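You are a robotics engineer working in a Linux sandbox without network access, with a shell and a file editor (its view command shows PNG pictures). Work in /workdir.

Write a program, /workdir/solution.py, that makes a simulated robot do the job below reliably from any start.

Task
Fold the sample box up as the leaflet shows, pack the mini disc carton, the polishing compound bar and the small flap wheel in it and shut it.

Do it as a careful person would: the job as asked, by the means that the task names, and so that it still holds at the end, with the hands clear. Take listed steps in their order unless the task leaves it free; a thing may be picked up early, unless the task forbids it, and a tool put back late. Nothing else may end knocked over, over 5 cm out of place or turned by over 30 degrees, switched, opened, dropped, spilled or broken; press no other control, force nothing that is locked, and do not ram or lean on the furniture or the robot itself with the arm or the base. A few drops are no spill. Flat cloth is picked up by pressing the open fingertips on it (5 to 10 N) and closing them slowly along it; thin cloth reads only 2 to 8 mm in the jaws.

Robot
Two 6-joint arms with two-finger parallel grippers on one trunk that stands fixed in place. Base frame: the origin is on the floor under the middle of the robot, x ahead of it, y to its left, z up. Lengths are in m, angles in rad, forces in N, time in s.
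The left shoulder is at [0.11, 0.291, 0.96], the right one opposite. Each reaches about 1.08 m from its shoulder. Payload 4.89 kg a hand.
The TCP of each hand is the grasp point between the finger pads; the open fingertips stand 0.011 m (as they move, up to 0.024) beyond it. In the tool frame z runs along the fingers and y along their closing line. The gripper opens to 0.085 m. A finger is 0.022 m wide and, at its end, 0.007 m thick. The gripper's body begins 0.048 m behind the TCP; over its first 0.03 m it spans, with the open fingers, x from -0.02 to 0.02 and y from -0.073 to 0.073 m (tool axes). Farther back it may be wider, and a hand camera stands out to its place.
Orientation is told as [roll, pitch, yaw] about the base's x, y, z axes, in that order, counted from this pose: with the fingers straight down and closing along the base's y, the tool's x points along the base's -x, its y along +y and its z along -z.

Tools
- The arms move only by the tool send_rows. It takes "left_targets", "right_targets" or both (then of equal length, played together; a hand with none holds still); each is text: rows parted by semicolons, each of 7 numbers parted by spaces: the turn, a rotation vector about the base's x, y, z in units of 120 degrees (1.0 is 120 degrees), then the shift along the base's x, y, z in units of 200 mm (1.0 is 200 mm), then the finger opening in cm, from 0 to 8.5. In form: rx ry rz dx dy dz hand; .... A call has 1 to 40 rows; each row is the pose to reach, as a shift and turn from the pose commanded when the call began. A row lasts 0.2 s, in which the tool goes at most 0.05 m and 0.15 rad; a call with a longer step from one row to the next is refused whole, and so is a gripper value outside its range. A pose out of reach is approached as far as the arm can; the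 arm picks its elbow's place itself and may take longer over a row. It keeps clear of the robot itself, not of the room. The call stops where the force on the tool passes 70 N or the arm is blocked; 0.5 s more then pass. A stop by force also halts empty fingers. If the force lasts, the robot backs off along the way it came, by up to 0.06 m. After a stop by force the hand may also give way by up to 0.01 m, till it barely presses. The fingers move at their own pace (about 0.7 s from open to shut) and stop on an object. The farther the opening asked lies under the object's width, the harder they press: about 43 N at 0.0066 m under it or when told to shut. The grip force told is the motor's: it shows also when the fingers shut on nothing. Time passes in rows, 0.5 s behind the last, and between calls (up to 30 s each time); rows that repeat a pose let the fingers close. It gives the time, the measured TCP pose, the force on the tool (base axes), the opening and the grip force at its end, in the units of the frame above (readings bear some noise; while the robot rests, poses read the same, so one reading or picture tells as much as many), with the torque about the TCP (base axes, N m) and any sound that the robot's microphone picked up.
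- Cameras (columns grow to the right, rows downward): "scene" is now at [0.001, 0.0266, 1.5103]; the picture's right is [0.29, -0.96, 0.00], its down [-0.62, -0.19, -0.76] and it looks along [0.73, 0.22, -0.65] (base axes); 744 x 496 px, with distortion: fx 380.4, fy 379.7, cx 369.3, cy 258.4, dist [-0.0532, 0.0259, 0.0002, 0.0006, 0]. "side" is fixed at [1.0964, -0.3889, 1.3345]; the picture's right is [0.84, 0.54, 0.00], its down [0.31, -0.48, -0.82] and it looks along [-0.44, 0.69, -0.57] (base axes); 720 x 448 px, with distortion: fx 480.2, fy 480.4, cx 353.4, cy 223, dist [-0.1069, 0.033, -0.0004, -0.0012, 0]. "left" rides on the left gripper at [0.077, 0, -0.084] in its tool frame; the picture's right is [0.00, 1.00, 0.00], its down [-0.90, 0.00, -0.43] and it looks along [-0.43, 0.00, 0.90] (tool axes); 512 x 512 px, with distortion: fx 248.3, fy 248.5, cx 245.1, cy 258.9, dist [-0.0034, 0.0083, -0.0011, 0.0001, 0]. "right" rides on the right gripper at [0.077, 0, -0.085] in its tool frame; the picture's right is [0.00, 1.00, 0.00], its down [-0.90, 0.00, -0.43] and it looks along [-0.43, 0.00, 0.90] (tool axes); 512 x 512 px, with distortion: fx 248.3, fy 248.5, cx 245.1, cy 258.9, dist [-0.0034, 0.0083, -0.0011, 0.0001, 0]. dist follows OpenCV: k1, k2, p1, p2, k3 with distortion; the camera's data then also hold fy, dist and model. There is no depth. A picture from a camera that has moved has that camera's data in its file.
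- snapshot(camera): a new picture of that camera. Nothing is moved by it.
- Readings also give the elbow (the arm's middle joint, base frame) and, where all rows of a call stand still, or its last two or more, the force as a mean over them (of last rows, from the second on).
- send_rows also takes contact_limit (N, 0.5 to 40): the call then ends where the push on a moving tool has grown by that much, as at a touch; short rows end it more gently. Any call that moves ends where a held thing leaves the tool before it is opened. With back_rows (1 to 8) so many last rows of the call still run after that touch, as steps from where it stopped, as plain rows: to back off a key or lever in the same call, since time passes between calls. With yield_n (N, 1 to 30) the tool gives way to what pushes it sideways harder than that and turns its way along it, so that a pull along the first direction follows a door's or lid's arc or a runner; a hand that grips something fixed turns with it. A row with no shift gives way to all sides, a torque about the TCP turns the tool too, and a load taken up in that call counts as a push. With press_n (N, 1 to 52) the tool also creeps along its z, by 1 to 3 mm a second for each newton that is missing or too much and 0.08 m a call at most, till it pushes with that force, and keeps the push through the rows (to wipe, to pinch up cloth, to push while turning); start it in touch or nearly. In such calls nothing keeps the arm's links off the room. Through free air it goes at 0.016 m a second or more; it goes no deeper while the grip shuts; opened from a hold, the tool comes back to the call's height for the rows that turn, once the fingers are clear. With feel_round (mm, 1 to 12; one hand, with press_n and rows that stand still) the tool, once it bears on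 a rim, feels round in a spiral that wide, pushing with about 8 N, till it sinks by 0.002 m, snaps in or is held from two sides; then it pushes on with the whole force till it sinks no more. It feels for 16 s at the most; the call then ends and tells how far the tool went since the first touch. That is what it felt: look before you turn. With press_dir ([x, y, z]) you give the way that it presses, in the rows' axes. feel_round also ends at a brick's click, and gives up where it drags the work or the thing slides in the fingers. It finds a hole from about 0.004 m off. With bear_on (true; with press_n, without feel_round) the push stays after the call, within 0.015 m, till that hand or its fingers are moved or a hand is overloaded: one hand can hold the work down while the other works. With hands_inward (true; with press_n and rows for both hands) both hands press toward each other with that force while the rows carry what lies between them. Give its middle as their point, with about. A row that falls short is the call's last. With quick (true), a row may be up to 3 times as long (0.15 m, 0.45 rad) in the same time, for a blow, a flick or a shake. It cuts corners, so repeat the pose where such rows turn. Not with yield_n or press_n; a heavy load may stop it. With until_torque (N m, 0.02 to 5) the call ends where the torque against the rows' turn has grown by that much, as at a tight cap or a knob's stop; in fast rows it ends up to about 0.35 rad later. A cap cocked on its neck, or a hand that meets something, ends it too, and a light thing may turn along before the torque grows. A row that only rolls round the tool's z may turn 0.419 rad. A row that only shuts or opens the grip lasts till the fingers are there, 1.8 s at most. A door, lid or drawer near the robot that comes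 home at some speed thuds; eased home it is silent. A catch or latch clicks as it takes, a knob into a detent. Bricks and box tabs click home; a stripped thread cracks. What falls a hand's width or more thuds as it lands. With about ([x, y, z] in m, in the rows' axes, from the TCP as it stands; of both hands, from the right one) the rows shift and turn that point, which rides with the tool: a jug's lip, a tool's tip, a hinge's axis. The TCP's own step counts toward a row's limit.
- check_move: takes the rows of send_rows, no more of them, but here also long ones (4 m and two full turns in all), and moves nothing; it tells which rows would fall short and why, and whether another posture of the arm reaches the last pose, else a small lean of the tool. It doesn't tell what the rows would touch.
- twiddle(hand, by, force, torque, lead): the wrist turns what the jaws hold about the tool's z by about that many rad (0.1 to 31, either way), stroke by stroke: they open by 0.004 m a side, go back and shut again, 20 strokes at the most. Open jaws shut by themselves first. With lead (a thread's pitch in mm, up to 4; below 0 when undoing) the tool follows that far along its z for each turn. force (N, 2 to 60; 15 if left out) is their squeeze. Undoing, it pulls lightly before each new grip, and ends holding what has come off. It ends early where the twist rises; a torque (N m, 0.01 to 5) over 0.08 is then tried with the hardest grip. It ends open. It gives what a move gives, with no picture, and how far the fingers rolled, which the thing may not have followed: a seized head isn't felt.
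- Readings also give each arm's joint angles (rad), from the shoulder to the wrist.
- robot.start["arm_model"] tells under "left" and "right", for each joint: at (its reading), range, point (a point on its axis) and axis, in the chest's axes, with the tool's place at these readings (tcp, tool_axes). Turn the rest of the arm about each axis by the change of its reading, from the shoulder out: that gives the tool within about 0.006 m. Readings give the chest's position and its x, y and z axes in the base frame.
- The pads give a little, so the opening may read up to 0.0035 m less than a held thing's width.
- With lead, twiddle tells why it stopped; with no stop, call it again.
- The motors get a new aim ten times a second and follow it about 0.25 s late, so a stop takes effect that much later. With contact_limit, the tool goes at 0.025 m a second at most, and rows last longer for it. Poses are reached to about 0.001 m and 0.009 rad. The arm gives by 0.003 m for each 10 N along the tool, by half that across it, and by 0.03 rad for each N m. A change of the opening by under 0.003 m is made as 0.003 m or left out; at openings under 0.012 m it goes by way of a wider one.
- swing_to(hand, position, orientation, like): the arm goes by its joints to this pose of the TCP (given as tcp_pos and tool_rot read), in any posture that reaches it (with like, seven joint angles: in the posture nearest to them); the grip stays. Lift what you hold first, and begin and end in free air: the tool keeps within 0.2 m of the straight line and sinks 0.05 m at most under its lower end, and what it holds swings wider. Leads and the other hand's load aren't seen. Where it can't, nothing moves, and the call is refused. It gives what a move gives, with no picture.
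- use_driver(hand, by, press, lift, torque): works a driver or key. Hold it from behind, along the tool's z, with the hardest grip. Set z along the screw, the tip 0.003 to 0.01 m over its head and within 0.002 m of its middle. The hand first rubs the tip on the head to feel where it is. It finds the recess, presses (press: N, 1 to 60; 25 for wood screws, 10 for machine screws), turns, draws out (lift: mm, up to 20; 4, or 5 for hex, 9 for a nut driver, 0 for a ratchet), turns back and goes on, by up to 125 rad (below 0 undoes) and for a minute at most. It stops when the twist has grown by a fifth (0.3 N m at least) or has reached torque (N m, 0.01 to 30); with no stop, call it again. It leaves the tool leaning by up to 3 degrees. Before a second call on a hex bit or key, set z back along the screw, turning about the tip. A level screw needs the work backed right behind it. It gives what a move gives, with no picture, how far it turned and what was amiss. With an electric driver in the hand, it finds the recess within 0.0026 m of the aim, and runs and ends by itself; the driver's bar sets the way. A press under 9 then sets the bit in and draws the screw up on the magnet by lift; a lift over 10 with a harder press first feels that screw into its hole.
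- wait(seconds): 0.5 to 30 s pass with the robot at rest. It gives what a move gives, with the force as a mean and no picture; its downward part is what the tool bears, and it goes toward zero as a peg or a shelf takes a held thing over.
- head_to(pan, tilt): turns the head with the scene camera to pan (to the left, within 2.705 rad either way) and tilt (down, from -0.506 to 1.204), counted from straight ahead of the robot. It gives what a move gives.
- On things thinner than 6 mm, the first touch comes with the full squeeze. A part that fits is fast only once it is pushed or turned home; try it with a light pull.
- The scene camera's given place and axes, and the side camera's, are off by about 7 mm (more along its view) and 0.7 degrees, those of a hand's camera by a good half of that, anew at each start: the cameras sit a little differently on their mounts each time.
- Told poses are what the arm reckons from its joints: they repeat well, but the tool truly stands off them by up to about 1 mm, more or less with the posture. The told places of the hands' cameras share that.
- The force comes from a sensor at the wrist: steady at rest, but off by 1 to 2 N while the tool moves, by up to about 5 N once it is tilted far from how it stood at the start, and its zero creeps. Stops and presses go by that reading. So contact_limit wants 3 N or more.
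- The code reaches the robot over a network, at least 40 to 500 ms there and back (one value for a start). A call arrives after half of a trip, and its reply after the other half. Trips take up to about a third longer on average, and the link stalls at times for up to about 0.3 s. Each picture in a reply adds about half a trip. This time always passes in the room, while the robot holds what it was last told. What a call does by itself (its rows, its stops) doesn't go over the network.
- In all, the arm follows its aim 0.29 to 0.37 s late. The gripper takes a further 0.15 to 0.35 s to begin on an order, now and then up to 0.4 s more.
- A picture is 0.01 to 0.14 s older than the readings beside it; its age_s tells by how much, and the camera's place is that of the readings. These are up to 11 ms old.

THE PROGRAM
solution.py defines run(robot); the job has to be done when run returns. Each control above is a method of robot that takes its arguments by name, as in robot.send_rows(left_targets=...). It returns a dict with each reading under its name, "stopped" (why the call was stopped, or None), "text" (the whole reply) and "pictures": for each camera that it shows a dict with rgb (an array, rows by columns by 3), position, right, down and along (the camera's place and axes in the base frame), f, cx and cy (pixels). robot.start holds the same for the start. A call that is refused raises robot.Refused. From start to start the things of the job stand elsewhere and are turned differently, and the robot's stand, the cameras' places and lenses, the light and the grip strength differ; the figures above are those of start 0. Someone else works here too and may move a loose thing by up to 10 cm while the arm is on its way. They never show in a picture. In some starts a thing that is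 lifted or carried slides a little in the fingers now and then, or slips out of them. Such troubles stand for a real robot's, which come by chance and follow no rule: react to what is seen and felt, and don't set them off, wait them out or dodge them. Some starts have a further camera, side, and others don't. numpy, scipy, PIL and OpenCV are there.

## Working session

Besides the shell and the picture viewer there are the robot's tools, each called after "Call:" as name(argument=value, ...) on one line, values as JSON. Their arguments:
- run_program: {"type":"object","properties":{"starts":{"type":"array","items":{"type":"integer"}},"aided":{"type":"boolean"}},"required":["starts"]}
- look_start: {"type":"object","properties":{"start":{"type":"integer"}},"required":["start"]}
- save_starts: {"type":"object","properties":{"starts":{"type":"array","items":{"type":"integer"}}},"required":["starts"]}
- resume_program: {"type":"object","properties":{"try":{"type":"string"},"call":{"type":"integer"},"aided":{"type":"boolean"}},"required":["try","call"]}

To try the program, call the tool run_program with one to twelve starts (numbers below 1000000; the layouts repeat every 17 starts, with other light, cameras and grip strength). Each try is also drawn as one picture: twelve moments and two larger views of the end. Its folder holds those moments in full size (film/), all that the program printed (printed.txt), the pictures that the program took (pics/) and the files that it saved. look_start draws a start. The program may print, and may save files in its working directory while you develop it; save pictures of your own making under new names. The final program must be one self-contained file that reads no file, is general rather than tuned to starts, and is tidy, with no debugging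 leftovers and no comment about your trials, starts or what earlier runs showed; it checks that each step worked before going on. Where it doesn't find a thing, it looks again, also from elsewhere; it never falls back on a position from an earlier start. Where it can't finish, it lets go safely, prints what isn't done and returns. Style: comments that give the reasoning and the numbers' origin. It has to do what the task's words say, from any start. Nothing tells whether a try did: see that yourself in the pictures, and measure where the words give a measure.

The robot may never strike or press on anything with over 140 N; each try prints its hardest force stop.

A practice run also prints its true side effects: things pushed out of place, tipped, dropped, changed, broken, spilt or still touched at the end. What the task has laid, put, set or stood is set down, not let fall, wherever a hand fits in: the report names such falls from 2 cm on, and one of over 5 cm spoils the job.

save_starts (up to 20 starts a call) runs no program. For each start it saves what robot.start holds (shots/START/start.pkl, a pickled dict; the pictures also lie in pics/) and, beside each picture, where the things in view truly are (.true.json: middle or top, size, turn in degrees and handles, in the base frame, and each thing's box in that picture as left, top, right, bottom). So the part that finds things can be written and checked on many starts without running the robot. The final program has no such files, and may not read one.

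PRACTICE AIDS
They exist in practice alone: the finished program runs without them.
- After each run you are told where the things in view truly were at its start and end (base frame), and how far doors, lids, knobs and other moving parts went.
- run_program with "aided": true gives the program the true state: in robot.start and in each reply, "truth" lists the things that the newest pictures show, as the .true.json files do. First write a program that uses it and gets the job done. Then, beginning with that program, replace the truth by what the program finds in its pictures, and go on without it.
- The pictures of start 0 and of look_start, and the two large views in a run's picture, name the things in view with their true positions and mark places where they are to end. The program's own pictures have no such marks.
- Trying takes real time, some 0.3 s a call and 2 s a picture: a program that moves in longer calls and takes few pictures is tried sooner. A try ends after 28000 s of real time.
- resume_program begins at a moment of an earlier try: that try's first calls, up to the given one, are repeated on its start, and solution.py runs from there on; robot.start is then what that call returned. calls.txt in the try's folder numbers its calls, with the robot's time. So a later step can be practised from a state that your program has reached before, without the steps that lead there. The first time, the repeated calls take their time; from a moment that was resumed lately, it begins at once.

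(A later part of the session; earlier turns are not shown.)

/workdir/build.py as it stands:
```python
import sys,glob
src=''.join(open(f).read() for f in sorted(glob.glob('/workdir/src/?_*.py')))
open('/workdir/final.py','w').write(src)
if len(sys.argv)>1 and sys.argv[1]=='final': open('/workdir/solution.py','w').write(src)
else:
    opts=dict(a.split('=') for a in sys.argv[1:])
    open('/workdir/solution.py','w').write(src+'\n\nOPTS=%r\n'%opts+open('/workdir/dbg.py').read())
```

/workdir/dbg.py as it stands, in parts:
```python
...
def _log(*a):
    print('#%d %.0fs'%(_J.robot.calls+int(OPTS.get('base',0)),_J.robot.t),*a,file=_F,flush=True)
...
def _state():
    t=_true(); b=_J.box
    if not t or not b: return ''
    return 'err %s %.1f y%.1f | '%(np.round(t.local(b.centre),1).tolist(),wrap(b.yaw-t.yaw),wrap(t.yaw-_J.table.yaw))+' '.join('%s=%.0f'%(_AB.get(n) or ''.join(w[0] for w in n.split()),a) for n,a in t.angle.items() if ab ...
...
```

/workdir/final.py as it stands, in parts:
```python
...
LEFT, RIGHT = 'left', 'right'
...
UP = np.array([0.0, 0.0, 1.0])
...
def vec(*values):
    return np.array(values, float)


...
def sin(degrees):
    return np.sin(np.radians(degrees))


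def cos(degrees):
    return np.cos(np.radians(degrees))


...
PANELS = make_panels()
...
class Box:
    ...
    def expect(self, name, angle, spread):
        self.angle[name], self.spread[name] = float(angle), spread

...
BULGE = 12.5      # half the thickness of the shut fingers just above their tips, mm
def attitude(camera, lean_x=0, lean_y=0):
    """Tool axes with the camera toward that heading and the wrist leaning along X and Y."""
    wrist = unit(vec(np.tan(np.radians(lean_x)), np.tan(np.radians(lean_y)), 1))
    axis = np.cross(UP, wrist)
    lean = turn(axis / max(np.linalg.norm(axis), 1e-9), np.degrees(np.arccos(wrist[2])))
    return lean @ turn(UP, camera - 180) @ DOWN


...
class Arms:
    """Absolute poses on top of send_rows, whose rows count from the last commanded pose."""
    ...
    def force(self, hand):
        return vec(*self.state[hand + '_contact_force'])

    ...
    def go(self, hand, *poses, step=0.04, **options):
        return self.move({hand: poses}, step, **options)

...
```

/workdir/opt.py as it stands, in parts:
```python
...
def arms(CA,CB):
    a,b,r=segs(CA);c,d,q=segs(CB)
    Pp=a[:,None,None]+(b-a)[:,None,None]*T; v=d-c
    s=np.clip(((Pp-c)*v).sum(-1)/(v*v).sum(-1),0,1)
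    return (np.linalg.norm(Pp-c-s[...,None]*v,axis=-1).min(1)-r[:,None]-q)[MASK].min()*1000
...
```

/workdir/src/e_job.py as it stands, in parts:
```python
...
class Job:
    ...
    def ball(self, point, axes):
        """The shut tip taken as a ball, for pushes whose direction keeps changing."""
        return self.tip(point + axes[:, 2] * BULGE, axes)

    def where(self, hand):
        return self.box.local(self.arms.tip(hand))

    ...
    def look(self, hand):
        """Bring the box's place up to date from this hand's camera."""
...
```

Call:
run_program(starts=[17,24,10,6,1,3], aided=true)

```text
start 17: the program ran to its end; ended at 885 s after 393 calls; force stops 0; side effects: none; picture: runs/059_start17/film.png
truly, at the start (base frame, m): sample box middle [0.756, 0.353, 0.741], turned 46.0 degrees; mini disc carton middle [1.027, 0.248, 0.75], turned 160.0 degrees; sample box inside top [0.755, 0.354, 0.743], turned 46.0 degrees; polishing compound bar middle [0.945, 0.038, 0.75], turned -157.0 degrees; small flap wheel middle [0.872, 0.114, 0.75], turned -63.0 degrees; sample box left lid wing middle [0.522, 0.432, 0.741], turned to 0.0 degrees (shut 90.0, open 0.0); sample box left back ear middle [0.594, 0.347, 0.741], turned to 0.0 degrees (shut 90.0, open 0.0); sample box lid middle [0.599, 0.506, 0.741], turned to 0.0 degrees (shut 90.0, open 0.0); sample box lid flap middle [0.525, 0.577, 0.741], turned to 0.0 degrees (shut 90.0, open 0.0); sample box back wall middle [0.675, 0.431, 0.741], turned to -0.0 degrees (shut 90.0, open 0.0); sample box left side middle [0.674, 0.269, 0.741], turned to 0.0 degrees (shut 90.0, open 0.0); sample box right lid wing middle [0.671, 0.585, 0.741], turned to 0.0 degrees (shut 90.0,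 open 0.0); sample box right back ear middle [0.757, 0.515, 0.741], turned to 0.0 degrees (shut 90.0, open 0.0); sample box left front ear middle [0.755, 0.191, 0.741], turned to -0.0 degrees (shut 90.0, open 0.0)
truly, at the end (base frame, m): sample box middle [0.586, 0.331, 0.741], turned 45.0 degrees; mini disc carton middle [0.625, 0.344, 0.753], turned -135.0 degrees; sample box inside top [0.585, 0.333, 0.743], turned 45.0 degrees; polishing compound bar middle [0.556, 0.365, 0.753], turned -135.0 degrees; small flap wheel middle [0.579, 0.296, 0.753], turned -48.0 degrees; sample box right back ear middle [0.572, 0.435, 0.767], turned to 89.5 degrees (shut 90.0, open 0.0)
truly, parts that move: sample box left lid wing turns from 90 (shut) to 0 (open) degrees: 0 at the start, -0.6 to 159.8 on the way, 95 at the end; sample box left back ear turns from 90 (shut) to 0 (open) degrees: 0 at the start, -69.8 to 153.5 on the way, 89.5 at the end; sample box lid turns from 90 (shut) to 0 (open) degrees: 0 at the start, -0.7 to 94.6 on the way, 94.6 at the end; sample box lid flap turns from 90 (shut) to 0 (open) degrees: 0 at the start, 0 to 110.9 on the way, 85.2 at the end; sample box back wall turns from 90 (shut) to 0 (open) degrees: -0 at the start, -0.2 to 90.5 on the way, 87.7 at the end; sample box left side turns from 90 (shut) to 0 (open) degrees: 0 at the start, -2.8 to 158.2 on the way, 90.3 at the end; sample box right lid wing turns from 90 (shut) to 0 (open) degrees: 0 at the start, 0 to 164.9 on the way, 98.2 at the end; sample box right back ear turns from 90 (shut) to 0 (open) degrees: 0 at the start, -64.6 to 149.5 on the way, 89.5 at the end
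The box is folded, packed and shut.

start 24: the program ran to its end; ended at 848 s after 379 calls; force stops 0; side effects: none; picture: runs/059_start24/film.png
truly, at the start (base frame, m): sample box middle [0.761, 0.32, 0.741], turned 43.0 degrees; mini disc carton middle [0.898, 0.062, 0.75], turned 56.0 degrees; sample box inside top [0.76, 0.321, 0.743], turned 43.0 degrees; polishing compound bar middle [1.03, 0.147, 0.75], turned -46.0 degrees; small flap wheel middle [1.005, -0.03, 0.75], turned 125.0 degrees; sample box lid middle [0.612, 0.481, 0.741], turned to 0.0 degrees (shut 90.0, open 0.0); sample box back wall middle [0.685, 0.402, 0.741], turned to -0.0 degrees (shut 90.0, open 0.0); sample box left lid wing middle [0.532, 0.41, 0.741], turned to 0.0 degrees (shut 90.0, open 0.0); sample box left back ear middle [0.6, 0.322, 0.741], turned to 0.0 degrees (shut 90.0, open 0.0); sample box lid flap middle [0.542, 0.556, 0.741], turned to 0.0 degrees (shut 90.0, open 0.0); sample box right lid wing middle [0.688, 0.556, 0.741], turned to 0.0 degrees (shut 90.0, open 0.0); sample box right back ear middle [0.771, 0.482, 0.741], turned to 0.0 degrees (shut 90.0, open 0.0); sample box left side middle [0.676, 0.24, 0.741], turned to 0.0 degrees (shut 90.0, open 0.0); sample box left front ear middle [0.752, 0.158, 0.741], turned to -0.0 degrees (shut 90.0, open 0.0); sample box right side middle [0.847, 0.4, 0.741], turned to 0.0 degrees (shut 90.0, open 0.0); sample box front wall middle [0.838, 0.238, 0.741], turned to -0.0 degrees (shut 90.0, open 0.0)
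truly, at the end (base frame, m): sample box middle [0.596, 0.329, 0.741], turned 47.0 degrees; mini disc carton middle [0.634, 0.338, 0.753], turned 137.0 degrees; sample box inside top [0.595, 0.33, 0.743], turned 47.0 degrees; polishing compound bar middle [0.564, 0.357, 0.753], turned 47.0 degrees; small flap wheel middle [0.59, 0.29, 0.753], turned -174.0 degrees
truly, parts that move: sample box lid turns from 90 (shut) to 0 (open) degrees: 0 at the start, -0.8 to 94.5 on the way, 94.5 at the end; sample box back wall turns from 90 (shut) to 0 (open) degrees: -0 at the start, -0.2 to 90.5 on the way, 87.8 at the end; sample box left lid wing turns from 90 (shut) to 0 (open) degrees: 0 at the start, -0.9 to 161.6 on the way, 96 at the end; sample box left back ear turns from 90 (shut) to 0 (open) degrees: 0 at the start, -71.1 to 155.7 on the way, 90.4 at the end; sample box lid flap turns from 90 (shut) to 0 (open) degrees: 0 at the start, 0 to 112.9 on the way, 85.3 at the end; sample box right lid wing turns from 90 (shut) to 0 (open) degrees: 0 at the start, 0 to 166.8 on the way, 99.3 at the end; sample box right back ear turns from 90 (shut) to 0 (open) degrees: 0 at the start, -67 to 150.6 on the way, 89.5 at the end; sample box left side turns from 90 (shut) to 0 (open) degrees: 0 at the start, -0.2 to 158.6 on the way, 90.3 at the end
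The box is folded, packed and shut.

start 10: the program ran to its end; ended at 345 s after 147 calls; force stops 0; side effects: none; picture: runs/059_start10/film.png
truly, at the start (base frame, m): sample box middle [0.725, 0.404, 0.741], turned 65.0 degrees; mini disc carton middle [0.892, 0.201, 0.75], turned -40.0 degrees; sample box inside top [0.723, 0.404, 0.743], turned 65.0 degrees; polishing compound bar middle [0.863, 0.104, 0.75], turned -27.0 degrees; small flap wheel middle [0.972, 0.11, 0.75], turned -68.0 degrees; sample box lid middle [0.525, 0.495, 0.741], turned to -0.0 degrees (shut 90.0, open 0.0); sample box back wall middle [0.622, 0.45, 0.741], turned to -0.0 degrees (shut 90.0, open 0.0); sample box left lid wing middle [0.478, 0.399, 0.741], turned to 0.0 degrees (shut 90.0, open 0.0); sample box left back ear middle [0.574, 0.344, 0.741], turned to 0.0 degrees (shut 90.0, open 0.0); sample box right lid wing middle [0.566, 0.593, 0.741], turned to 0.0 degrees (shut 90.0, open 0.0); sample box lid flap middle [0.432, 0.537, 0.741], turned to 0.0 degrees (shut 90.0, open 0.0); sample box right back ear middle [0.672, 0.556, 0.741], turned to 0.0 degrees (shut 90.0, open 0.0); sample box left side middle [0.676, 0.297, 0.741], turned to 0.0 degrees (shut 90.0, open 0.0); sample box right side middle [0.773, 0.51, 0.741], turned to 0.0 degrees (shut 90.0, open 0.0); sample box front wall middle [0.827, 0.357, 0.741], turned to -0.0 degrees (shut 90.0, open 0.0); sample box left front ear middle [0.778, 0.25, 0.741], turned to -0.0 degrees (shut 90.0, open 0.0)
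truly, at the end (base frame, m): sample box middle [0.609, 0.348, 0.741], turned 44.0 degrees; mini disc carton middle [0.892, 0.201, 0.75], turned -40.0 degrees; sample box inside top [0.608, 0.349, 0.743], turned 44.0 degrees; polishing compound bar middle [0.863, 0.104, 0.75], turned -27.0 degrees; small flap wheel middle [0.972, 0.11, 0.75], turned -68.0 degrees; sample box lid flap middle [0.386, 0.58, 0.742], turned to 0.3 degrees (shut 90.0, open 0.0); sample box right lid wing middle [0.531, 0.583, 0.742], turned to 0.2 degrees (shut 90.0, open 0.0); sample box lid middle [0.457, 0.506, 0.741], turned to -0.0 degrees (shut 90.0, open 0.0); sample box left lid wing middle [0.377, 0.434, 0.742], turned to 0.2 degrees (shut 90.0, open 0.0); sample box right back ear middle [0.591, 0.467, 0.769], turned to 58.6 degrees (shut 90.0, open 0.0); sample box back wall middle [0.531, 0.429, 0.741], turned to 0.0 degrees (shut 90.0, open 0.0)
truly, parts that move: sample box lid turns from 90 (shut) to 0 (open) degrees: -0 at the start, -0.2 to -0 on the way, -0 at the end; sample box back wall turns from 90 (shut) to 0 (open) degrees: -0 at the start, -0 to 0.2 on the way, 0 at the end; sample box left lid wing turns from 90 (shut) to 0 (open) degrees: 0 at the start, 0 to 0.3 on the way, 0.2 at the end; sample box left back ear turns from 90 (shut) to 0 (open) degrees: 0 at the start, -69.1 to 0.1 on the way, -38.1 at the end; sample box right lid wing turns from 90 (shut) to 0 (open) degrees: 0 at the start, 0 to 0.3 on the way, 0.2 at the end; sample box lid flap turns from 90 (shut) to 0 (open) degrees: 0 at the start, 0 to 0.4 on the way, 0.3 at the end; sample box right back ear turns from 90 (shut) to 0 (open) degrees: 0 at the start, -69.7 to 100.1 on the way, 58.6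 at the end; sample box left side turns from 90 (shut) to 0 (open) degrees: 0 at the start, -2.8 to 158 on the way, 93.1 at the end
Stopped: the far back ear does not stay folded in.
Not done: folding in the ears, locking the front wall, folding the wings and the flap, packing the samples, shutting the lid.

start 6: the program ran to its end; ended at 838 s after 358 calls; force stops 0; side effects: none; picture: runs/059_start6/film.png
truly, at the start (base frame, m): sample box middle [0.77, -0.118, 0.741], turned -32.0 degrees; mini disc carton middle [0.689, -0.394, 0.75], turned 140.0 degrees; sample box inside top [0.771, -0.117, 0.743], turned -32.0 degrees; polishing compound bar middle [0.809, -0.462, 0.75], turned 177.0 degrees; small flap wheel middle [0.982, -0.4, 0.75], turned 98.0 degrees; sample box left side middle [0.67, -0.057, 0.741], turned to 0.0 degrees (shut 90.0, open 0.0); sample box left back ear middle [0.729, 0.038, 0.741], turned to 0.0 degrees (shut 90.0, open 0.0); sample box inner wall middle [0.681, -0.263, 0.741], turned to -0.0 degrees (shut 90.0, open 0.0); sample box left front ear middle [0.611, -0.153, 0.741], turned to -0.0 degrees (shut 90.0, open 0.0); sample box wall top middle [0.696, -0.239, 0.741], turned to -0.0 degrees (shut 90.0, open 0.0); sample box front wall middle [0.711, -0.214, 0.741], turned to -0.0 degrees (shut 90.0, open 0.0); sample box left lid wing middle [0.796, 0.127, 0.741], turned to 0.0 degrees (shut 90.0, open 0.0); sample box back wall middle [0.829, -0.023, 0.741], turned to -0.0 degrees (shut 90.0, open 0.0); sample box right front ear middle [0.81, -0.276, 0.741], turned to -0.0 degrees (shut 90.0, open 0.0)
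truly, at the end (base frame, m): sample box middle [0.715, 0.125, 0.741], turned 0.0 degrees; mini disc carton middle [0.75, 0.107, 0.753], turned -180.0 degrees; sample box inside top [0.715, 0.127, 0.743], turned 0.0 degrees; polishing compound bar middle [0.716, 0.17, 0.753], turned 180.0 degrees; small flap wheel middle [0.683, 0.105, 0.753], turned 97.0 degrees; sample box left back ear middle [0.652, 0.209, 0.767], turned to 89.7 degrees (shut 90.0, open 0.0); sample box back wall middle [0.715, 0.213, 0.767], turned to 87.7 degrees (shut 90.0, open 0.0); sample box left lid wing middle [0.63, 0.13, 0.77], turned to 98.1 degrees (shut 90.0, open 0.0); sample box left side middle [0.623, 0.126, 0.767], turned to 90.1 degrees (shut 90.0, open 0.0)
truly, parts that move: sample box left side turns from 90 (shut) to 0 (open) degrees: 0 at the start, 0 to 158.6 on the way, 90.1 at the end; sample box left back ear turns from 90 (shut) to 0 (open) degrees: 0 at the start, -71.3 to 153.8 on the way, 89.7 at the end; sample box inner wall turns from 90 (shut) to 0 (open) degrees: -0 at the start, -0 to 107 on the way, 89.9 at the end; sample box left front ear turns from 90 (shut) to 0 (open) degrees: -0 at the start, -71.3 to 148.3 on the way, 89.6 at the end; sample box wall top turns from 90 (shut) to 0 (open) degrees: -0 at the start, -0 to 97.7 on the way, 89.3 at the end; sample box front wall turns from 90 (shut) to 0 (open) degrees: -0 at the start, -0.2 to 90.8 on the way, 89.4 at the end; sample box left lid wing turns from 90 (shut) to 0 (open) degrees: 0 at the start, 0 to 164.9 on the way, 98.1 at the end; sample box back wall turns from 90 (shut) to 0 (open) degrees: -0 at the start, -0.1 to 90.5 on the way, 87.7 at the end
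The box is folded, packed and shut.

start 1: the program ran to its end; ended at 784 s after 358 calls; force stops 0; side effects: none; picture: runs/059_start1/film.png
truly, at the start (base frame, m): sample box middle [0.759, -0.199, 0.741], turned -1.0 degrees; mini disc carton middle [0.666, -0.516, 0.75], turned 62.0 degrees; sample box inside top [0.759, -0.198, 0.743], turned -1.0 degrees; polishing compound bar middle [0.861, -0.507, 0.75], turned -60.0 degrees; small flap wheel middle [0.922, -0.404, 0.75], turned -7.0 degrees; sample box left back ear middle [0.644, -0.086, 0.741], turned to 0.0 degrees (shut 90.0, open 0.0); sample box left lid wing middle [0.656, 0.025, 0.741], turned to 0.0 degrees (shut 90.0, open 0.0); sample box left side middle [0.642, -0.197, 0.741], turned to 0.0 degrees (shut 90.0, open 0.0); sample box back wall middle [0.761, -0.087, 0.741], turned to -0.0 degrees (shut 90.0, open 0.0); sample box lid middle [0.763, 0.02, 0.741], turned to 0.0 degrees (shut 90.0, open 0.0); sample box lid flap middle [0.765, 0.122, 0.741], turned to 0.0 degrees (shut 90.0, open 0.0); sample box left front ear middle [0.64, -0.31, 0.741], turned to -0.0 degrees (shut 90.0, open 0.0); sample box right lid wing middle [0.87, 0.021, 0.741], turned to 0.0 degrees (shut 90.0, open 0.0); sample box right back ear middle [0.878, -0.09, 0.741], turned to 0.0 degrees (shut 90.0, open 0.0); sample box front wall middle [0.757, -0.312, 0.741], turned to -0.0 degrees (shut 90.0, open 0.0); sample box wall top middle [0.757, -0.341, 0.741], turned to -0.0 degrees (shut 90.0, open 0.0)
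truly, at the end (base frame, m): sample box middle [0.653, 0.059, 0.741], turned 1.0 degrees; mini disc carton middle [0.69, 0.041, 0.753], turned 93.0 degrees; sample box inside top [0.653, 0.061, 0.743], turned 1.0 degrees; polishing compound bar middle [0.655, 0.105, 0.753], turned 1.0 degrees; small flap wheel middle [0.622, 0.038, 0.753], turned 9.0 degrees; sample box left back ear middle [0.588, 0.142, 0.767], turned to 90.0 degrees (shut 90.0, open 0.0); sample box back wall middle [0.651, 0.147, 0.767], turned to 87.7 degrees (shut 90.0, open 0.0)
truly, parts that move: sample box left back ear turns from 90 (shut) to 0 (open) degrees: 0 at the start, -68.6 to 155.4 on the way, 90 at the end; sample box left lid wing turns from 90 (shut) to 0 (open) degrees: 0 at the start, -0.3 to 160 on the way, 95 at the end; sample box left side turns from 90 (shut) to 0 (open) degrees: 0 at the start, -1.9 to 157.8 on the way, 90.3 at the end; sample box back wall turns from 90 (shut) to 0 (open) degrees: -0 at the start, -0.2 to 90.5 on the way, 87.7 at the end; sample box lid turns from 90 (shut) to 0 (open) degrees: 0 at the start, -0.9 to 93.9 on the way, 93.9 at the end; sample box lid flap turns from 90 (shut) to 0 (open) degrees: 0 at the start, 0 to 116.7 on the way, 85.9 at the end; sample box left front ear turns from 90 (shut) to 0 (open) degrees: -0 at the start, -68.6 to 150.1 on the way, 89.6 at the end; sample box right lid wing turns from 90 (shut) to 0 (open) degrees: 0 at the start, 0 to 167.2 on the way, 99.5 at the end
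The box is folded, packed and shut.

start 3: the program ran to its end; ended at 866 s after 385 calls; force stops 0; side effects: none; picture: runs/059_start3/film.png
truly, at the start (base frame, m): sample box middle [0.792, -0.108, 0.741], turned -21.0 degrees; mini disc carton middle [0.675, -0.362, 0.75], turned -101.0 degrees; sample box inside top [0.792, -0.106, 0.743], turned -21.0 degrees; polishing compound bar middle [0.765, -0.448, 0.75], turned -146.0 degrees; small flap wheel middle [0.861, -0.543, 0.75], turned 119.0 degrees; sample box left back ear middle [0.723, 0.039, 0.741], turned to 0.0 degrees (shut 90.0, open 0.0); sample box left side middle [0.682, -0.065, 0.741], turned to 0.0 degrees (shut 90.0, open 0.0); sample box left lid wing middle [0.773, 0.139, 0.741], turned to 0.0 degrees (shut 90.0, open 0.0); sample box left front ear middle [0.642, -0.17, 0.741], turned to -0.0 degrees (shut 90.0, open 0.0); sample box back wall middle [0.832, -0.003, 0.741], turned to -0.0 degrees (shut 90.0, open 0.0); sample box inner wall middle [0.73, -0.266, 0.741], turned to -0.0 degrees (shut 90.0, open 0.0); sample box lid middle [0.871, 0.097, 0.741], turned to 0.0 degrees (shut 90.0, open 0.0); sample box wall top middle [0.74, -0.239, 0.741], turned to -0.0 degrees (shut 90.0, open 0.0); sample box front wall middle [0.751, -0.212, 0.741], turned to -0.0 degrees (shut 90.0, open 0.0)
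truly, at the end (base frame, m): sample box middle [0.666, 0.103, 0.741], turned 0.0 degrees; mini disc carton middle [0.7, 0.084, 0.753], turned -90.0 degrees; sample box inside top [0.666, 0.104, 0.743], turned 0.0 degrees; polishing compound bar middle [0.667, 0.15, 0.753], turned 180.0 degrees; small flap wheel middle [0.634, 0.085, 0.753], turned 134.0 degrees; sample box left back ear middle [0.603, 0.186, 0.767], turned to 90.9 degrees (shut 90.0, open 0.0); sample box back wall middle [0.666, 0.19, 0.767], turned to 87.8 degrees (shut 90.0, open 0.0); sample box left lid wing middle [0.581, 0.108, 0.77], turned to 97.1 degrees (shut 90.0, open 0.0); sample box left side middle [0.574, 0.103, 0.767], turned to 90.4 degrees (shut 90.0, open 0.0); sample box right back ear middle [0.729, 0.186, 0.767], turned to 89.5 degrees (shut 90.0, open 0.0); sample box lid middle [0.666, 0.11, 0.789], turned to 94.3 degrees (shut 90.0, open 0.0)
truly, parts that move: sample box left back ear turns from 90 (shut) to 0 (open) degrees: 0 at the start, -71.4 to 155.5 on the way, 90.9 at the end; sample box left side turns from 90 (shut) to 0 (open) degrees: 0 at the start, -0.8 to 158.7 on the way, 90.4 at the end; sample box left lid wing turns from 90 (shut) to 0 (open) degrees: 0 at the start, 0 to 163.3 on the way, 97.1 at the end; sample box left front ear turns from 90 (shut) to 0 (open) degrees: -0 at the start, -71.5 to 150.7 on the way, 89.6 at the end; sample box back wall turns from 90 (shut) to 0 (open) degrees: -0 at the start, -0.2 to 90.5 on the way, 87.8 at the end; sample box inner wall turns from 90 (shut) to 0 (open) degrees: -0 at the start, -0 to 106.1 on the way, 89.2 at the end; sample box lid turns from 90 (shut) to 0 (open) degrees: 0 at the start, -0.8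 to 94.3 on the way, 94.3 at the end; sample box wall top turns from 90 (shut) to 0 (open) degrees: -0 at the start, -0 to 98.4 on the way, 90 at the end
The box is folded, packed and shut.
```

```bash
cd /workdir; cut -c1-200 runs/059_start10/log.txt | tail -42
```

```text
#33 66s refine_table ->  44.5 0.603 0.25 err [-2.9, -2.3, -0.5] -0.0 y2.7 |  
#35 69s look left ->   err [-6.2, 0.4, -0.5] -0.1 y2.8 |  
#37 74s touch left 0.0039 -> 0  err [-6.1, 0.3, -0.5] -0.1 y2.8 |  
#39 79s touch right 0.0039 -> -8.293e-05  err [-6.5, 0.4, -0.5] -0.2 y2.8 |  
#44 89s drag ->   err [-12.0, 1.1, -0.5] -1.8 y1.5 |  
#46 92s overview ->   err [-3.5, -2.9, -0.5] -0.1 y1.6 |  
#46 92s refine_table ->  44.5 0.603 0.25 err [-3.5, -2.9, -0.5] -0.1 y1.6 |  
#61 129s calibrate -> True  err [0.2, -1.0, -0.5] -0.0 y1.5 |  
#61 129s == STEP 2 fold_sides
#63 134s look left ->   err [-0.8, -3.3, -0.5] -0.2 y1.6 |  
#65 139s touch left -> 0.0002391  err [-0.8, -3.4, -0.5] -0.1 y1.6 |  
#66 142s hold l(52, 0) ->  z-0.9 err [-0.8, -3.4, -0.5] -0.1 y1.6 |  
#68 146s look right ->   err [-0.6, -0.7, -0.5] -0.4 y1.6 |  
#73 156s lift_edge right 51.5 12 5 ->   err [-4.8, -0.5, -0.5] -0.5 y1.7 | ns=21 
#76 170s   dwell [[8.0, -1.0, 36.0], [-8.0, 1.0, 7.0]] err [-7.4, -0.8, -0.5] -0.2 y1.4 | ns=158 nfe=-69 nbe=-69
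#78 174s overfold right 51.5 15 167 ->   err [-7.4, -0.9, -0.5] -0.2 y1.4 | ns=94 nfe=-38 nbe=-38 
#80 176s measure right near side -> 91.5  err [-0.1, -0.2, -0.5] -0.4 y1.4 |  
#85 188s look right ->   err [1.5, 0.4, -0.5] -0.0 y1.3 |  
#87 193s touch right -> -0.0002656  err [1.5, 0.4, -0.5] -0.1 y1.3 |  
#88 196s hold r(-26, -5) ->  z-1.2 err [1.3, 0.6, -0.5] -0.2 y1.4 |  
#90 200s look left ->   err [-0.1, -2.0, -0.5] -0.0 y1.5 |  
#95 210s lift_edge left 51.5 16 2 ->   err [-0.2, -1.9, -0.5] 0.0 y1.5 | fs=23 
#98 224s   dwell [[8.0, 0.0, 6.0], [-9.0, -1.0, 34.0]] err [0.1, -2.3, -0.5] -0.1 y1.6 | fs=158 ffe=-70 fbe=-70
#100 228s overfold left 51.5 15 162 ->   err [-0.1, -2.0, -0.5] -0.0 y1.5 | fs=94 ffe=-38 fbe=-38 
#102 230s measure left far side -> 93  err [0.1, -3.2, -0.5] 0.0 y1.5 |  
#103 234s == STEP 3 fold_ears
#106 237s look right ->   err [0.9, 0.3, -0.5] -0.1 y1.4 |  
#108 242s touch right -> 0.0003099  err [1.0, 0.2, -0.5] -0.3 y1.6 |  
#109 245s hold r(-24, -5) ->  z-0.1 err [0.9, 0.4, -0.5] -0.3 y1.6 |  
#111 247s look left ->   err [1.9, -0.9, -0.5] -0.5 y1.6 |  
#114 262s   dwell [[0.0, 4.0, -0.0], [-2.0, -7.0, 24.0]] err [29.5, 43.3, -0.5] 1.4 y-0.3 | fs=88 fbe=95
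#118 268s measure left far back ear -45 -> -45  err [29.5, 43.0, -0.5] 1.5 y-0.4 | fs=91 fbe=55 
#120 271s look left ->   err [29.4, 42.7, -0.5] 1.5 y-0.3 |  
#123 286s   dwell [[0.0, 3.0, 1.0], [-1.0, -6.0, 24.0]] err [29.3, 42.2, -0.5] 1.6 y-0.4 | fs=85 fbe=99
#127 291s measure left far back ear -45 -> -45  err [29.2, 42.2, -0.5] 1.6 y-0.4 | fs=87 fbe=58 
#129 294s look left ->   err [29.2, 42.2, -0.5] 1.6 y-0.4 |  
#132 309s   dwell [[-1.0, 2.0, -1.0], [-0.0, -5.0, 24.0]] err [29.0, 42.0, -0.5] 1.7 y-0.5 | fs=82 fbe=96
#136 314s measure left far back ear -45 -> -45  err [28.8, 41.8, -0.5] 1.7 y-0.5 | fs=86 fbe=58 
#138 317s look left ->   err [28.8, 41.8, -0.5] 1.7 y-0.5 |  
#141 332s   dwell [[-2.0, 2.0, -1.0], [-0.0, -3.0, 24.0]] err [28.8, 41.8, -0.5] 1.7 y-0.5 | fs=82 fbe=100
#145 338s measure left far back ear -45 -> -45  err [28.8, 41.8, -0.5] 1.7 y-0.5 | fs=85 fbe=59 
#147 345s END err [29.7, 41.2, -0.5] 1.7 y-0.5 | fbe=59
```

```bash
cd /workdir; for s in 17 24 6 1 3; do echo "--- $s"; grep -E "STOP|SHORT|heard|measure|== STEP|pick|put |rake|cpu" runs/059_start$s/log.txt | sed -E 's/err \[[^]]*\] [-0-9.]+ y[-0-9.]+ \|//; s/ w \[.*\] gf \[.*\]//' | cut -c1-110 | grep -v "== STEP" | awk '{printf "%s ; ", $0} END {print ""}' | tr -s ' '; done
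```

```text
--- 17
#67 151s measure right near side -> 93 ; #89 206s measure left far side -> 91.5 ; #105 244s measure left far back ear -45 -> 88.5 fbe=89 ; #114 270s measure left far front ear -45 -> 90 ffe=90 ; #130 310s measure left near back ear -45 -> 90 nbe=91 ; #146 350s measure right near front ear -45 -> 87 nfe=89 ; #169 397s measure right front wall -> 52.5 ; #183 426s heard: click, click ; #184 426s measure right front wall -> 88.5 ; #212 489s measure right near wing -> 94.5 ; #264 606s measure left far wing -> 97.5 ; #278 639s measure left flap -> 66 ; #291 672s pick mini disc carton -> G(left 22 0) ; #292 673s STOP stopped in row 2 (left hand): the held thing left the tool; the commanded pose is now the measu ; #296 679s put mini disc carton G(left 22 0) -> ; #307 708s pick mini disc carton -> G(left 22 0) ; #320 727s put mini disc carton G(left 22 0) -> ; #328 742s pick polishing compound bar -> G(left 22 -5) ; #341 763s put polishing compound bar G(left 22 -5) -> ; #349 781s pick small flap wheel -> G(right 22 0) ; #359 797s put small flap wheel G(right 22 0) -> ; 
--- 24
#67 148s measure right near side -> 91.5 ; #89 201s measure left far side -> 91.5 ; #105 239s measure left far back ear -45 -> 90 fbe=89 ; #114 264s measure left far front ear -45 -> 87 ffe=87 ; #130 303s measure left near back ear -45 -> 91.5 nbe=92 ; #146 343s measure right near front ear -45 -> 87 nfe=88 ; #169 390s measure right front wall -> 54 ; #184 418s measure right front wall -> 88.5 ; #185 421s heard: click, click ; #212 481s measure right near wing -> 94.5 ; #251 572s measure left far wing -> 99 ; #265 605s measure left flap -> 66 ; #284 644s pick mini disc carton -> G(left 22 0) ; #294 661s put mini disc carton G(left 22 0) -> ; #300 673s rake polishing compound bar -> ; #300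 673s pick polishing compound bar -> ; #308 686s pick polishing compound bar -> G(left 15 0) ; #318 704s put polishing compound bar G(left 15 0) -> ; #324 720s rake small flap wheel -> ; #324 720s pick small flap wheel -> ; #332 740s pick small flap wheel -> G(left 22 0) ; #342 756s put small flap wheel G(left 22 0) -> ; 
--- 6
#67 154s measure right near side -> 94.5 ; #89 209s measure left far side -> 87 ; #105 248s measure left far back ear -45 -> 87 fbe=88 ; #114 274s measure left far front ear -45 -> 91.5 ffe=89 ; #130 314s measure left near back ear -45 -> 88.5 nbe=91 ; #146 355s measure right near front ear -45 -> 85.5 ns=85 nfe=88 ; #169 404s measure right front wall -> 52.5 ; #184 434s measure right front wall -> 88.5 ; #186 440s heard: click, click ; #212 500s measure right near wing -> 97.5 ; #251 596s measure left far wing -> 97.5 ; #265 631s measure left flap -> 66 ; #278 658s pick mini disc carton -> G(right 15 0) ; #288 675s put mini disc carton G(right 15 0) -> ; #296 692s pick polishing compound bar -> G(right 15 0) ; #306 711s put polishing compound bar G(right 15 0) -> ; #314 728s pick small flap wheel -> G(right 15 0) ; #324 746s put small flap wheel G(right 15 0) -> ; 
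--- 1
#67 144s measure right near side -> 93 ; #89 197s measure left far side -> 90 ; #105 233s measure left far back ear -45 -> 90 fbe=89 ; #114 258s measure left far front ear -45 -> 93 ffe=87 ; #130 297s measure left near back ear -45 -> 91.5 nbe=92 ; #146 334s measure right near front ear -45 -> 87 nfe=89 ; #169 380s measure right front wall -> 52.5 ; #184 407s measure right front wall -> 88.5 ; #186 413s heard: click, click ; #212 469s measure right near wing -> 94.5 ; #251 560s measure left far wing -> 99 ; #265 593s measure left flap -> 67.5 ; #278 618s pick mini disc carton -> G(right 15 0) ; #288 635s put mini disc carton G(right 15 0) -> ; #296 650s pick polishing compound bar -> G(right 15 0) ; #306 667s put polishing compound bar G(right 15 0) -> ; #314 682s pick small flap wheel -> G(right 15 0) ; #324 698s put small flap wheel G(right 15 0) -> ; 
--- 3
#67 152s measure right near side -> 93 ; #89 208s measure left far side -> 91.5 ; #108 252s measure left far back ear -45 -> 88.5 fbe=88 ; #117 278s measure left far front ear -45 -> 88.5 ffe=87 ; #133 318s measure left near back ear -45 -> 91.5 nbe=92 ; #149 357s measure right near front ear -45 -> 88.5 ns=85 nfe=89 ; #175 409s measure right front wall -> 54 ; #190 438s measure right front wall -> 88.5 ; #192 444s heard: click, click ; #218 503s measure right near wing -> 96 ; #257 595s measure left far wing -> 99 ; #271 630s measure left flap -> 67.5 ; #286 660s pick mini disc carton -> G(right 15 0) ; #287 662s STOP stopped in row 2 (right hand): the held thing left the tool; the commanded pose is now the meas ; #291 668s put mini disc carton G(right 15 0) -> ; #302 687s pick mini disc carton -> G(right 15 0) ; #315 707s put mini disc carton G(right 15 0) -> ; #323 723s pick polishing compound bar -> G(right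 15 0) ; #333 741s put polishing compound bar G(right 15 0) -> ; #341 758s pick small flap wheel -> G(right 15 0) ; #351 776s put small flap wheel G(right 15 0) -> ; 
```

```bash
cd /workdir; for s in 1 17; do sed -n '/STEP 5/,/measure left far wing/p' runs/059_start$s/log.txt | cut -c1-170; echo; done
```

```text
#193 426s == STEP 5 fold_wings
#195 428s look left ->   err [0.7, 1.0, -1.6] 0.3 y-0.7 | B=90 C=89 
#197 433s touch left -> -0.0001975  err [0.7, 0.9, -1.6] 0.3 y-0.7 |  
#198 435s hold l(17, 285) ->  z-1.8 err [0.6, 0.9, -1.6] 0.4 y-0.8 |  
#200 440s look right ->   err [0.5, 2.7, -1.6] 0.7 y-0.8 |  
#205 450s lift_edge right 42 10 8 ->   err [-6.5, 1.7, -1.6] 0.1 y-0.1 | nw=18 
#208 464s   dwell [[9.0, 3.0, 37.0], [-4.0, 1.0, 4.0]] err [-16.9, 0.8, -1.6] -1.4 y1.3 | nw=160
#210 468s overfold right 42 15 167 ->   err [-16.9, 0.8, -1.6] -1.4 y1.3 | nw=95 
#212 469s measure right near wing -> 94.5  err [0.8, 2.9, -1.6] 0.5 y1.3 |  
#217 482s look right ->   err [2.6, 1.5, -1.6] 0.4 y1.6 |  
#220 488s overview ->   err [-1.2, -2.6, -1.6] 0.1 y1.6 |  
#220 488s refine_table ->  0.5 0.559 0.44 err [-1.2, -2.6, -1.6] 0.1 y1.6 |  
#222 491s look left ->   err [0.6, 1.3, -1.6] 0.3 y1.7 |  
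#224 495s touch left 0.0039 -> 0.0003  err [0.7, 1.3, -1.6] 0.3 y1.6 |  
#226 500s touch right 0.0039 -> -0.0002829  err [0.4, 1.3, -1.6] 0.4 y1.5 |  
#231 510s drag ->   err [-9.7, 0.3, -1.6] -1.1 y0.8 |  
#233 512s overview ->   err [-2.4, -2.0, -1.6] 0.1 y0.7 |  
#233 512s refine_table ->  0.5 0.559 0.44 err [-2.4, -2.0, -1.6] 0.1 y0.7 |  
#236 522s touch right -> -0.001153  err [-2.3, -2.0, -1.6] 0.1 y0.8 |  
#237 525s hold r(-10, 200) ->  z-2.6 err [-2.3, -2.2, -1.6] 0.1 y0.8 |  
#239 528s look left ->   err [3.4, 0.4, -1.6] 0.2 y0.8 |  
#244 538s lift_edge left 42 16 2 ->   err [2.8, 0.1, -1.6] -0.0 y0.9 | fw=22 
#247 554s   dwell [[3.0, 1.0, 4.0], [-6.0, -5.0, 34.0]] err [3.0, -0.1, -1.6] -0.2 y1.1 | fw=167
#249 559s overfold left 42 15 167 ->   err [3.0, -0.1, -1.6] -0.2 y1.1 | fw=100 
#251 560s measure left far wing -> 99  err [2.2, 0.7, -1.6] 0.4 y1.1 |  

#193 445s == STEP 5 fold_wings
#195 447s look left ->   err [1.2, 1.5, -1.1] 0.2 y0.1 | B=90 C=89 
#197 452s touch left -> -0.0005975  err [1.2, 1.5, -1.1] 0.2 y0.1 |  
#198 455s hold l(17, 285) ->  z-2.3 err [1.2, 1.5, -1.1] 0.2 y0.1 |  
#200 459s look right ->   err [0.2, 2.8, -1.1] 0.3 y0.1 |  
#205 469s lift_edge right 42 10 8 ->   err [-8.0, 2.0, -1.1] -0.6 y1.0 | nw=20 
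#208 484s   dwell [[10.0, 5.0, 35.0], [-4.0, 0.0, 3.0]] err [-21.0, 1.1, -1.1] -2.5 y3.0 | nw=160
#210 488s overfold right 42 15 167 ->   err [-21.0, 1.1, -1.1] -2.5 y3.0 | nw=95 
#212 489s measure right near wing -> 94.5  err [0.3, 2.9, -1.1] 0.2 y3.0 |  
#217 501s look right ->   err [2.1, 1.4, -1.1] 0.1 y3.3 |  
#220 508s overview ->   err [1.3, 3.9, -1.1] -0.1 y3.2 |  
#220 508s refine_table ->  44.0 0.561 0.42 err [1.3, 3.9, -1.1] -0.1 y3.2 |  
#222 510s look left ->   err [1.0, 1.3, -1.1] 0.2 y3.2 |  
#224 515s touch left 0.0039 -> -0.0001  err [0.8, 1.3, -1.1] 0.1 y3.3 |  
#226 521s touch right 0.0039 -> -0.0003829  err [0.8, 1.6, -1.1] 0.1 y3.2 |  
#231 531s drag ->   err [-10.8, 1.9, -1.1] -2.3 y1.9 |  
#233 533s overview ->   err [0.8, 3.8, -1.1] 0.1 y1.8 |  
#233 533s refine_table ->  44.0 0.561 0.42 err [0.8, 3.8, -1.1] 0.1 y1.8 |  
#235 536s look left ->   err [1.0, 1.5, -1.1] 0.1 y1.8 |  
#237 541s touch left 0.0039 -> 0  err [0.9, 1.5, -1.1] 0.0 y1.9 |  
#239 546s touch right 0.0039 -> 1.707e-05  err [1.1, 1.6, -1.1] 0.0 y1.9 |  
#244 556s drag ->   err [-6.3, 1.4, -1.1] -1.9 y1.7 |  
#246 559s overview ->   err [-0.6, 4.1, -1.1] -0.1 y1.6 |  
#246 559s refine_table ->  44.0 0.561 0.42 err [-0.6, 4.1, -1.1] -0.1 y1.6 |  
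#249 569s touch right -> -0.000753  err [-0.5, 4.1, -1.1] -0.2 y1.7 |  
#250 572s hold r(-10, 200) ->  z-2.0 err [-0.5, 4.0, -1.1] -0.1 y1.6 |  
#252 575s look left ->   err [3.5, 1.1, -1.1] 0.1 y1.6 |  
#257 585s lift_edge left 42 16 2 ->   err [3.5, 1.1, -1.1] 0.1 y1.6 | fw=22 
#260 600s   dwell [[4.0, 1.0, 3.0], [-9.0, -2.0, 34.0]] err [3.0, 1.0, -1.1] -0.3 y2.0 | fw=165
#262 604s overfold left 42 15 167 ->   err [3.0, 1.0, -1.1] -0.3 y2.0 | fw=98 
#264 606s measure left far wing -> 97.5  err [2.9, 1.1, -1.1] 0.3 y2.0 |  
```

```bash
cd /workdir; sed -n 108,118p runs/059_start10/calls.txt | cut -c1-150; ls runs/059_start10 runs/059_start10/pics | head -50
```

```text
108 242.2 s send_rows
109 245.0 s send_rows
110 247.4 s send_rows
111 247.6 s snapshot
112 249.2 s send_rows
113 253.8 s send_rows
114 262.5 s wait
115 265.1 s send_rows
116 266.5 s send_rows
117 267.9 s send_rows
118 268.1 s snapshot
runs/059_start10:
calls.txt
data.pkl
film
film.png
log.txt
pics
printed.txt
solution.py
state1.pkl
state2.pkl
state3.pkl

runs/059_start10/pics:
000_left.json
000_left.png
000_right.json
000_right.png
000_scene.json
000_scene.png
000_side.json
000_side.png
001_scene.json
001_scene.png
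005_left.json
005_left.png
007_left.json
007_left.png
026_left.json
026_left.png
028_left.json
028_left.png
043_left.json
043_left.png
046_left.json
046_left.png
060_left.json
060_left.png
064_left.json
064_left.png
067_left.json
067_left.png
070_left.json
070_left.png
074_right.json
074_right.png
076_right.json
076_right.png
079_right.json
079_right.png
```

```bash
cd /workdir; ls runs/059_start10/pics/*.png | tail -12; ls runs/059_start10/film; cat montage.py
```

```text
runs/059_start10/pics/110_right.png
runs/059_start10/pics/116_left.png
runs/059_start10/pics/131_left.png
runs/059_start10/pics/135_right.png
runs/059_start10/pics/141_left.png
runs/059_start10/pics/149_left.png
runs/059_start10/pics/151_left.png
runs/059_start10/pics/159_left.png
runs/059_start10/pics/162_left.png
runs/059_start10/pics/170_left.png
runs/059_start10/pics/172_left.png
runs/059_start10/pics/180_left.png
00_0s.png
01_16s.png
02_40s.png
03_56s.png
04_77s.png
05_101s.png
06_125s.png
07_162s.png
08_190s.png
09_228s.png
10_294s.png
11_345s.png
import sys, cv2, numpy as np
def montage(files, out, cols, scale=1.0, labels=None):
    ims=[]
    for i,f in enumerate(files):
        im=cv2.imread(f) if isinstance(f,str) else f
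        if im is None: continue
        im=cv2.resize(im,None,fx=scale,fy=scale,interpolation=cv2.INTER_AREA if scale<1 else cv2.INTER_CUBIC)
        cv2.putText(im,str(labels[i] if labels else (f[-28:] if isinstance(f,str) else i)),(4,16),cv2.FONT_HERSHEY_SIMPLEX,0.5,(0,255,255),1)
        ims.append(im)
    h=max(i.shape[0] for i in ims); w=max(i.shape[1] for i in ims)
    rows=(len(ims)+cols-1)//cols
    M=np.zeros((rows*h,cols*w,3),np.uint8)
    for k,im in enumerate(ims):
        r,c=divmod(k,cols); M[r*h:r*h+im.shape[0],c*w:c*w+im.shape[1]]=im
    cv2.imwrite(out,M)
if __name__=='__main__':
    montage(sys.argv[4:],sys.argv[1],int(sys.argv[2]),float(sys.argv[3]))
```

```bash
cd /workdir; P=runs/059_start10/pics; python3 montage.py v/m.png 3 0.8 $P/141_left.png $P/149_left.png $P/151_left.png
cat >> exp.py <<'EOF'
def ear1(j):
    j.box.expect('near side',92,2); j.box.expect('far side',93,2)
    j.look(LEFT); trace2(j)
    name='far back ear'; side, end = PANELS[PANELS[name].parent], PANELS[name]
    hinge, outward, inward = side.hinge + end.hinge * vec(0, 1, 0), end.outward, -side.outward
    axes=attitude(150,0,10)
    def at(a, gap=BULGE + 1.9, height=35):
        return j.ball(hinge + (outward * cos(a) + inward * sin(a)) * 42+ (outward * sin(a) - inward * cos(a)) * gap + UP * height, axes)
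    j.arms.go(LEFT,at(-35,22))
    for a in range(-30,151,20): j.arms.go(LEFT,at(a-10),at(a),step=0.012)
def trace2(j):
    mv=Arms.move
    def move(s,paths,*a,**k):
        r=mv(s,paths,*a,**k)
        _log(' '.join('%s%s F%s'%(h[0],j.where(h).round(0),(s.force(h)@j.box.axes).round(0)) for h in (LEFT,RIGHT)),_state())
        return r
    Arms.move=move
EOF
python3 build.py load=059_start10 first=3 last=3 base=111 exp=ear1
```

```text
(no output)
```

View /workdir/v/m.png

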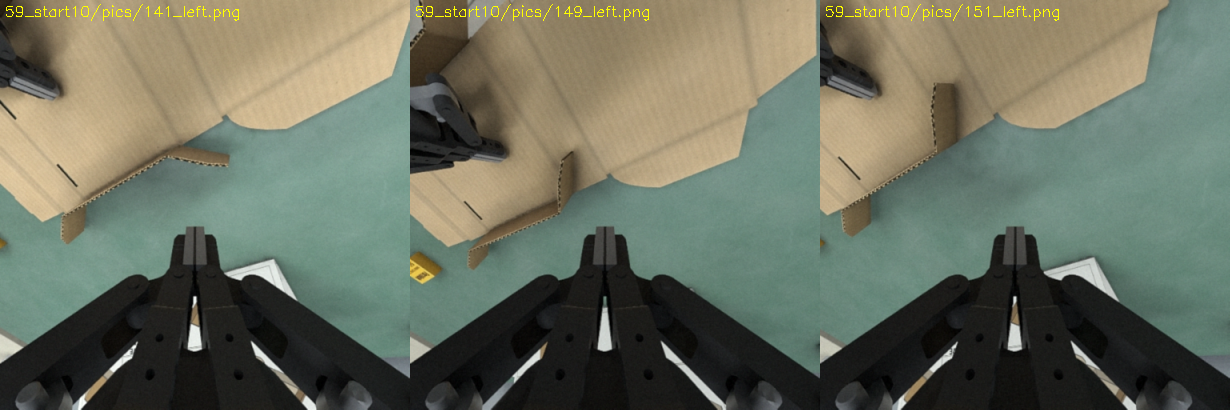

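Call:
resume_program(try="059_start10", call=111, aided=true)

```text
start 10: the program ran to its end; ended at 262 s after 12 calls; force stops 0; side effects: sample box is still touched; sample box right back ear is still touched; picture: runs/060_start10/film.png
truly, at the start (base frame, m): sample box middle [0.725, 0.404, 0.741], turned 65.0 degrees; mini disc carton middle [0.892, 0.201, 0.75], turned -40.0 degrees; sample box inside top [0.723, 0.404, 0.743], turned 65.0 degrees; polishing compound bar middle [0.863, 0.104, 0.75], turned -27.0 degrees; small flap wheel middle [0.972, 0.11, 0.75], turned -68.0 degrees; sample box lid middle [0.525, 0.495, 0.741], turned to -0.0 degrees (shut 90.0, open 0.0); sample box back wall middle [0.622, 0.45, 0.741], turned to -0.0 degrees (shut 90.0, open 0.0); sample box left lid wing middle [0.478, 0.399, 0.741], turned to 0.0 degrees (shut 90.0, open 0.0); sample box left back ear middle [0.574, 0.344, 0.741], turned to 0.0 degrees (shut 90.0, open 0.0); sample box right lid wing middle [0.566, 0.593, 0.741], turned to 0.0 degrees (shut 90.0, open 0.0); sample box lid flap middle [0.432, 0.537, 0.741], turned to 0.0 degrees (shut 90.0, open 0.0); sample box right back ear middle [0.672, 0.556, 0.741], turned to 0.0 degrees (shut 90.0, open 0.0); sample box left side middle [0.676, 0.297, 0.741], turned to 0.0 degrees (shut 90.0, open 0.0); sample box right side middle [0.773, 0.51, 0.741], turned to 0.0 degrees (shut 90.0, open 0.0); sample box front wall middle [0.827, 0.357, 0.741], turned to -0.0 degrees (shut 90.0, open 0.0); sample box left front ear middle [0.778, 0.25, 0.741], turned to -0.0 degrees (shut 90.0, open 0.0)
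truly, at the end (base frame, m): sample box middle [0.599, 0.398, 0.741], turned 47.0 degrees; mini disc carton middle [0.892, 0.201, 0.75], turned -40.0 degrees; sample box inside top [0.598, 0.399, 0.743], turned 47.0 degrees; polishing compound bar middle [0.863, 0.104, 0.75], turned -27.0 degrees; small flap wheel middle [0.972, 0.11, 0.75], turned -68.0 degrees; sample box right back ear middle [0.611, 0.495, 0.767], turned to 153.2 degrees (shut 90.0, open 0.0); sample box left side middle [0.537, 0.332, 0.767], turned to 93.3 degrees (shut 90.0, open 0.0); sample box right side middle [0.662, 0.465, 0.767], turned to 88.4 degrees (shut 90.0, open 0.0); sample box back wall middle [0.517, 0.475, 0.741], turned to 0.1 degrees (shut 90.0, open 0.0); sample box front wall middle [0.68, 0.32, 0.742], turned to 0.3 degrees (shut 90.0, open 0.0); sample box left front ear middle [0.602, 0.246, 0.768], turned to -38.2 degrees (shut 90.0, open 0.0); sample box left back ear middle [0.448, 0.392, 0.768], turned to -38.2 degrees (shut 90.0, open 0.0); sample box wall top middle [0.701, 0.301, 0.742], turned to -0.0 degrees (shut 90.0, open 0.0); sample box right front ear middle [0.752, 0.405, 0.767], turned to -38.5 degrees (shut 90.0, open 0.0); sample box inner wall middle [0.722, 0.281, 0.742], turned to -0.0 degrees (shut 90.0, open 0.0); sample box right lid wing middle [0.51, 0.628, 0.742], turned to 0.3 degrees (shut 90.0, open 0.0)
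truly, parts that move: sample box lid turns from 90 (shut) to 0 (open) degrees: -0 at the start, -0.2 to 0.9 on the way, -0.1 at the end; sample box back wall turns from 90 (shut) to 0 (open) degrees: -0 at the start, -1.1 to 0.2 on the way, 0.1 at the end; sample box left lid wing turns from 90 (shut) to 0 (open) degrees: 0 at the start, 0 to 0.3 on the way, 0.3 at the end; sample box left back ear turns from 90 (shut) to 0 (open) degrees: 0 at the start, -69.1 to 0.1 on the way, -38.2 at the end; sample box right lid wing turns from 90 (shut) to 0 (open) degrees: 0 at the start, 0 to 0.3 on the way, 0.3 at the end; sample box lid flap turns from 90 (shut) to 0 (open) degrees: 0 at the start, 0 to 0.4 on the way, 0.3 at the end; sample box right back ear turns from 90 (shut) to 0 (open) degrees: 0 at the start, -69.7 to 153.2 on the way, 153.2 at the end; sample box left side turns from 90 (shut) to 0 (open) degrees: 0 at the start, -2.8 to 158 on the way, 93.3 at the end
```

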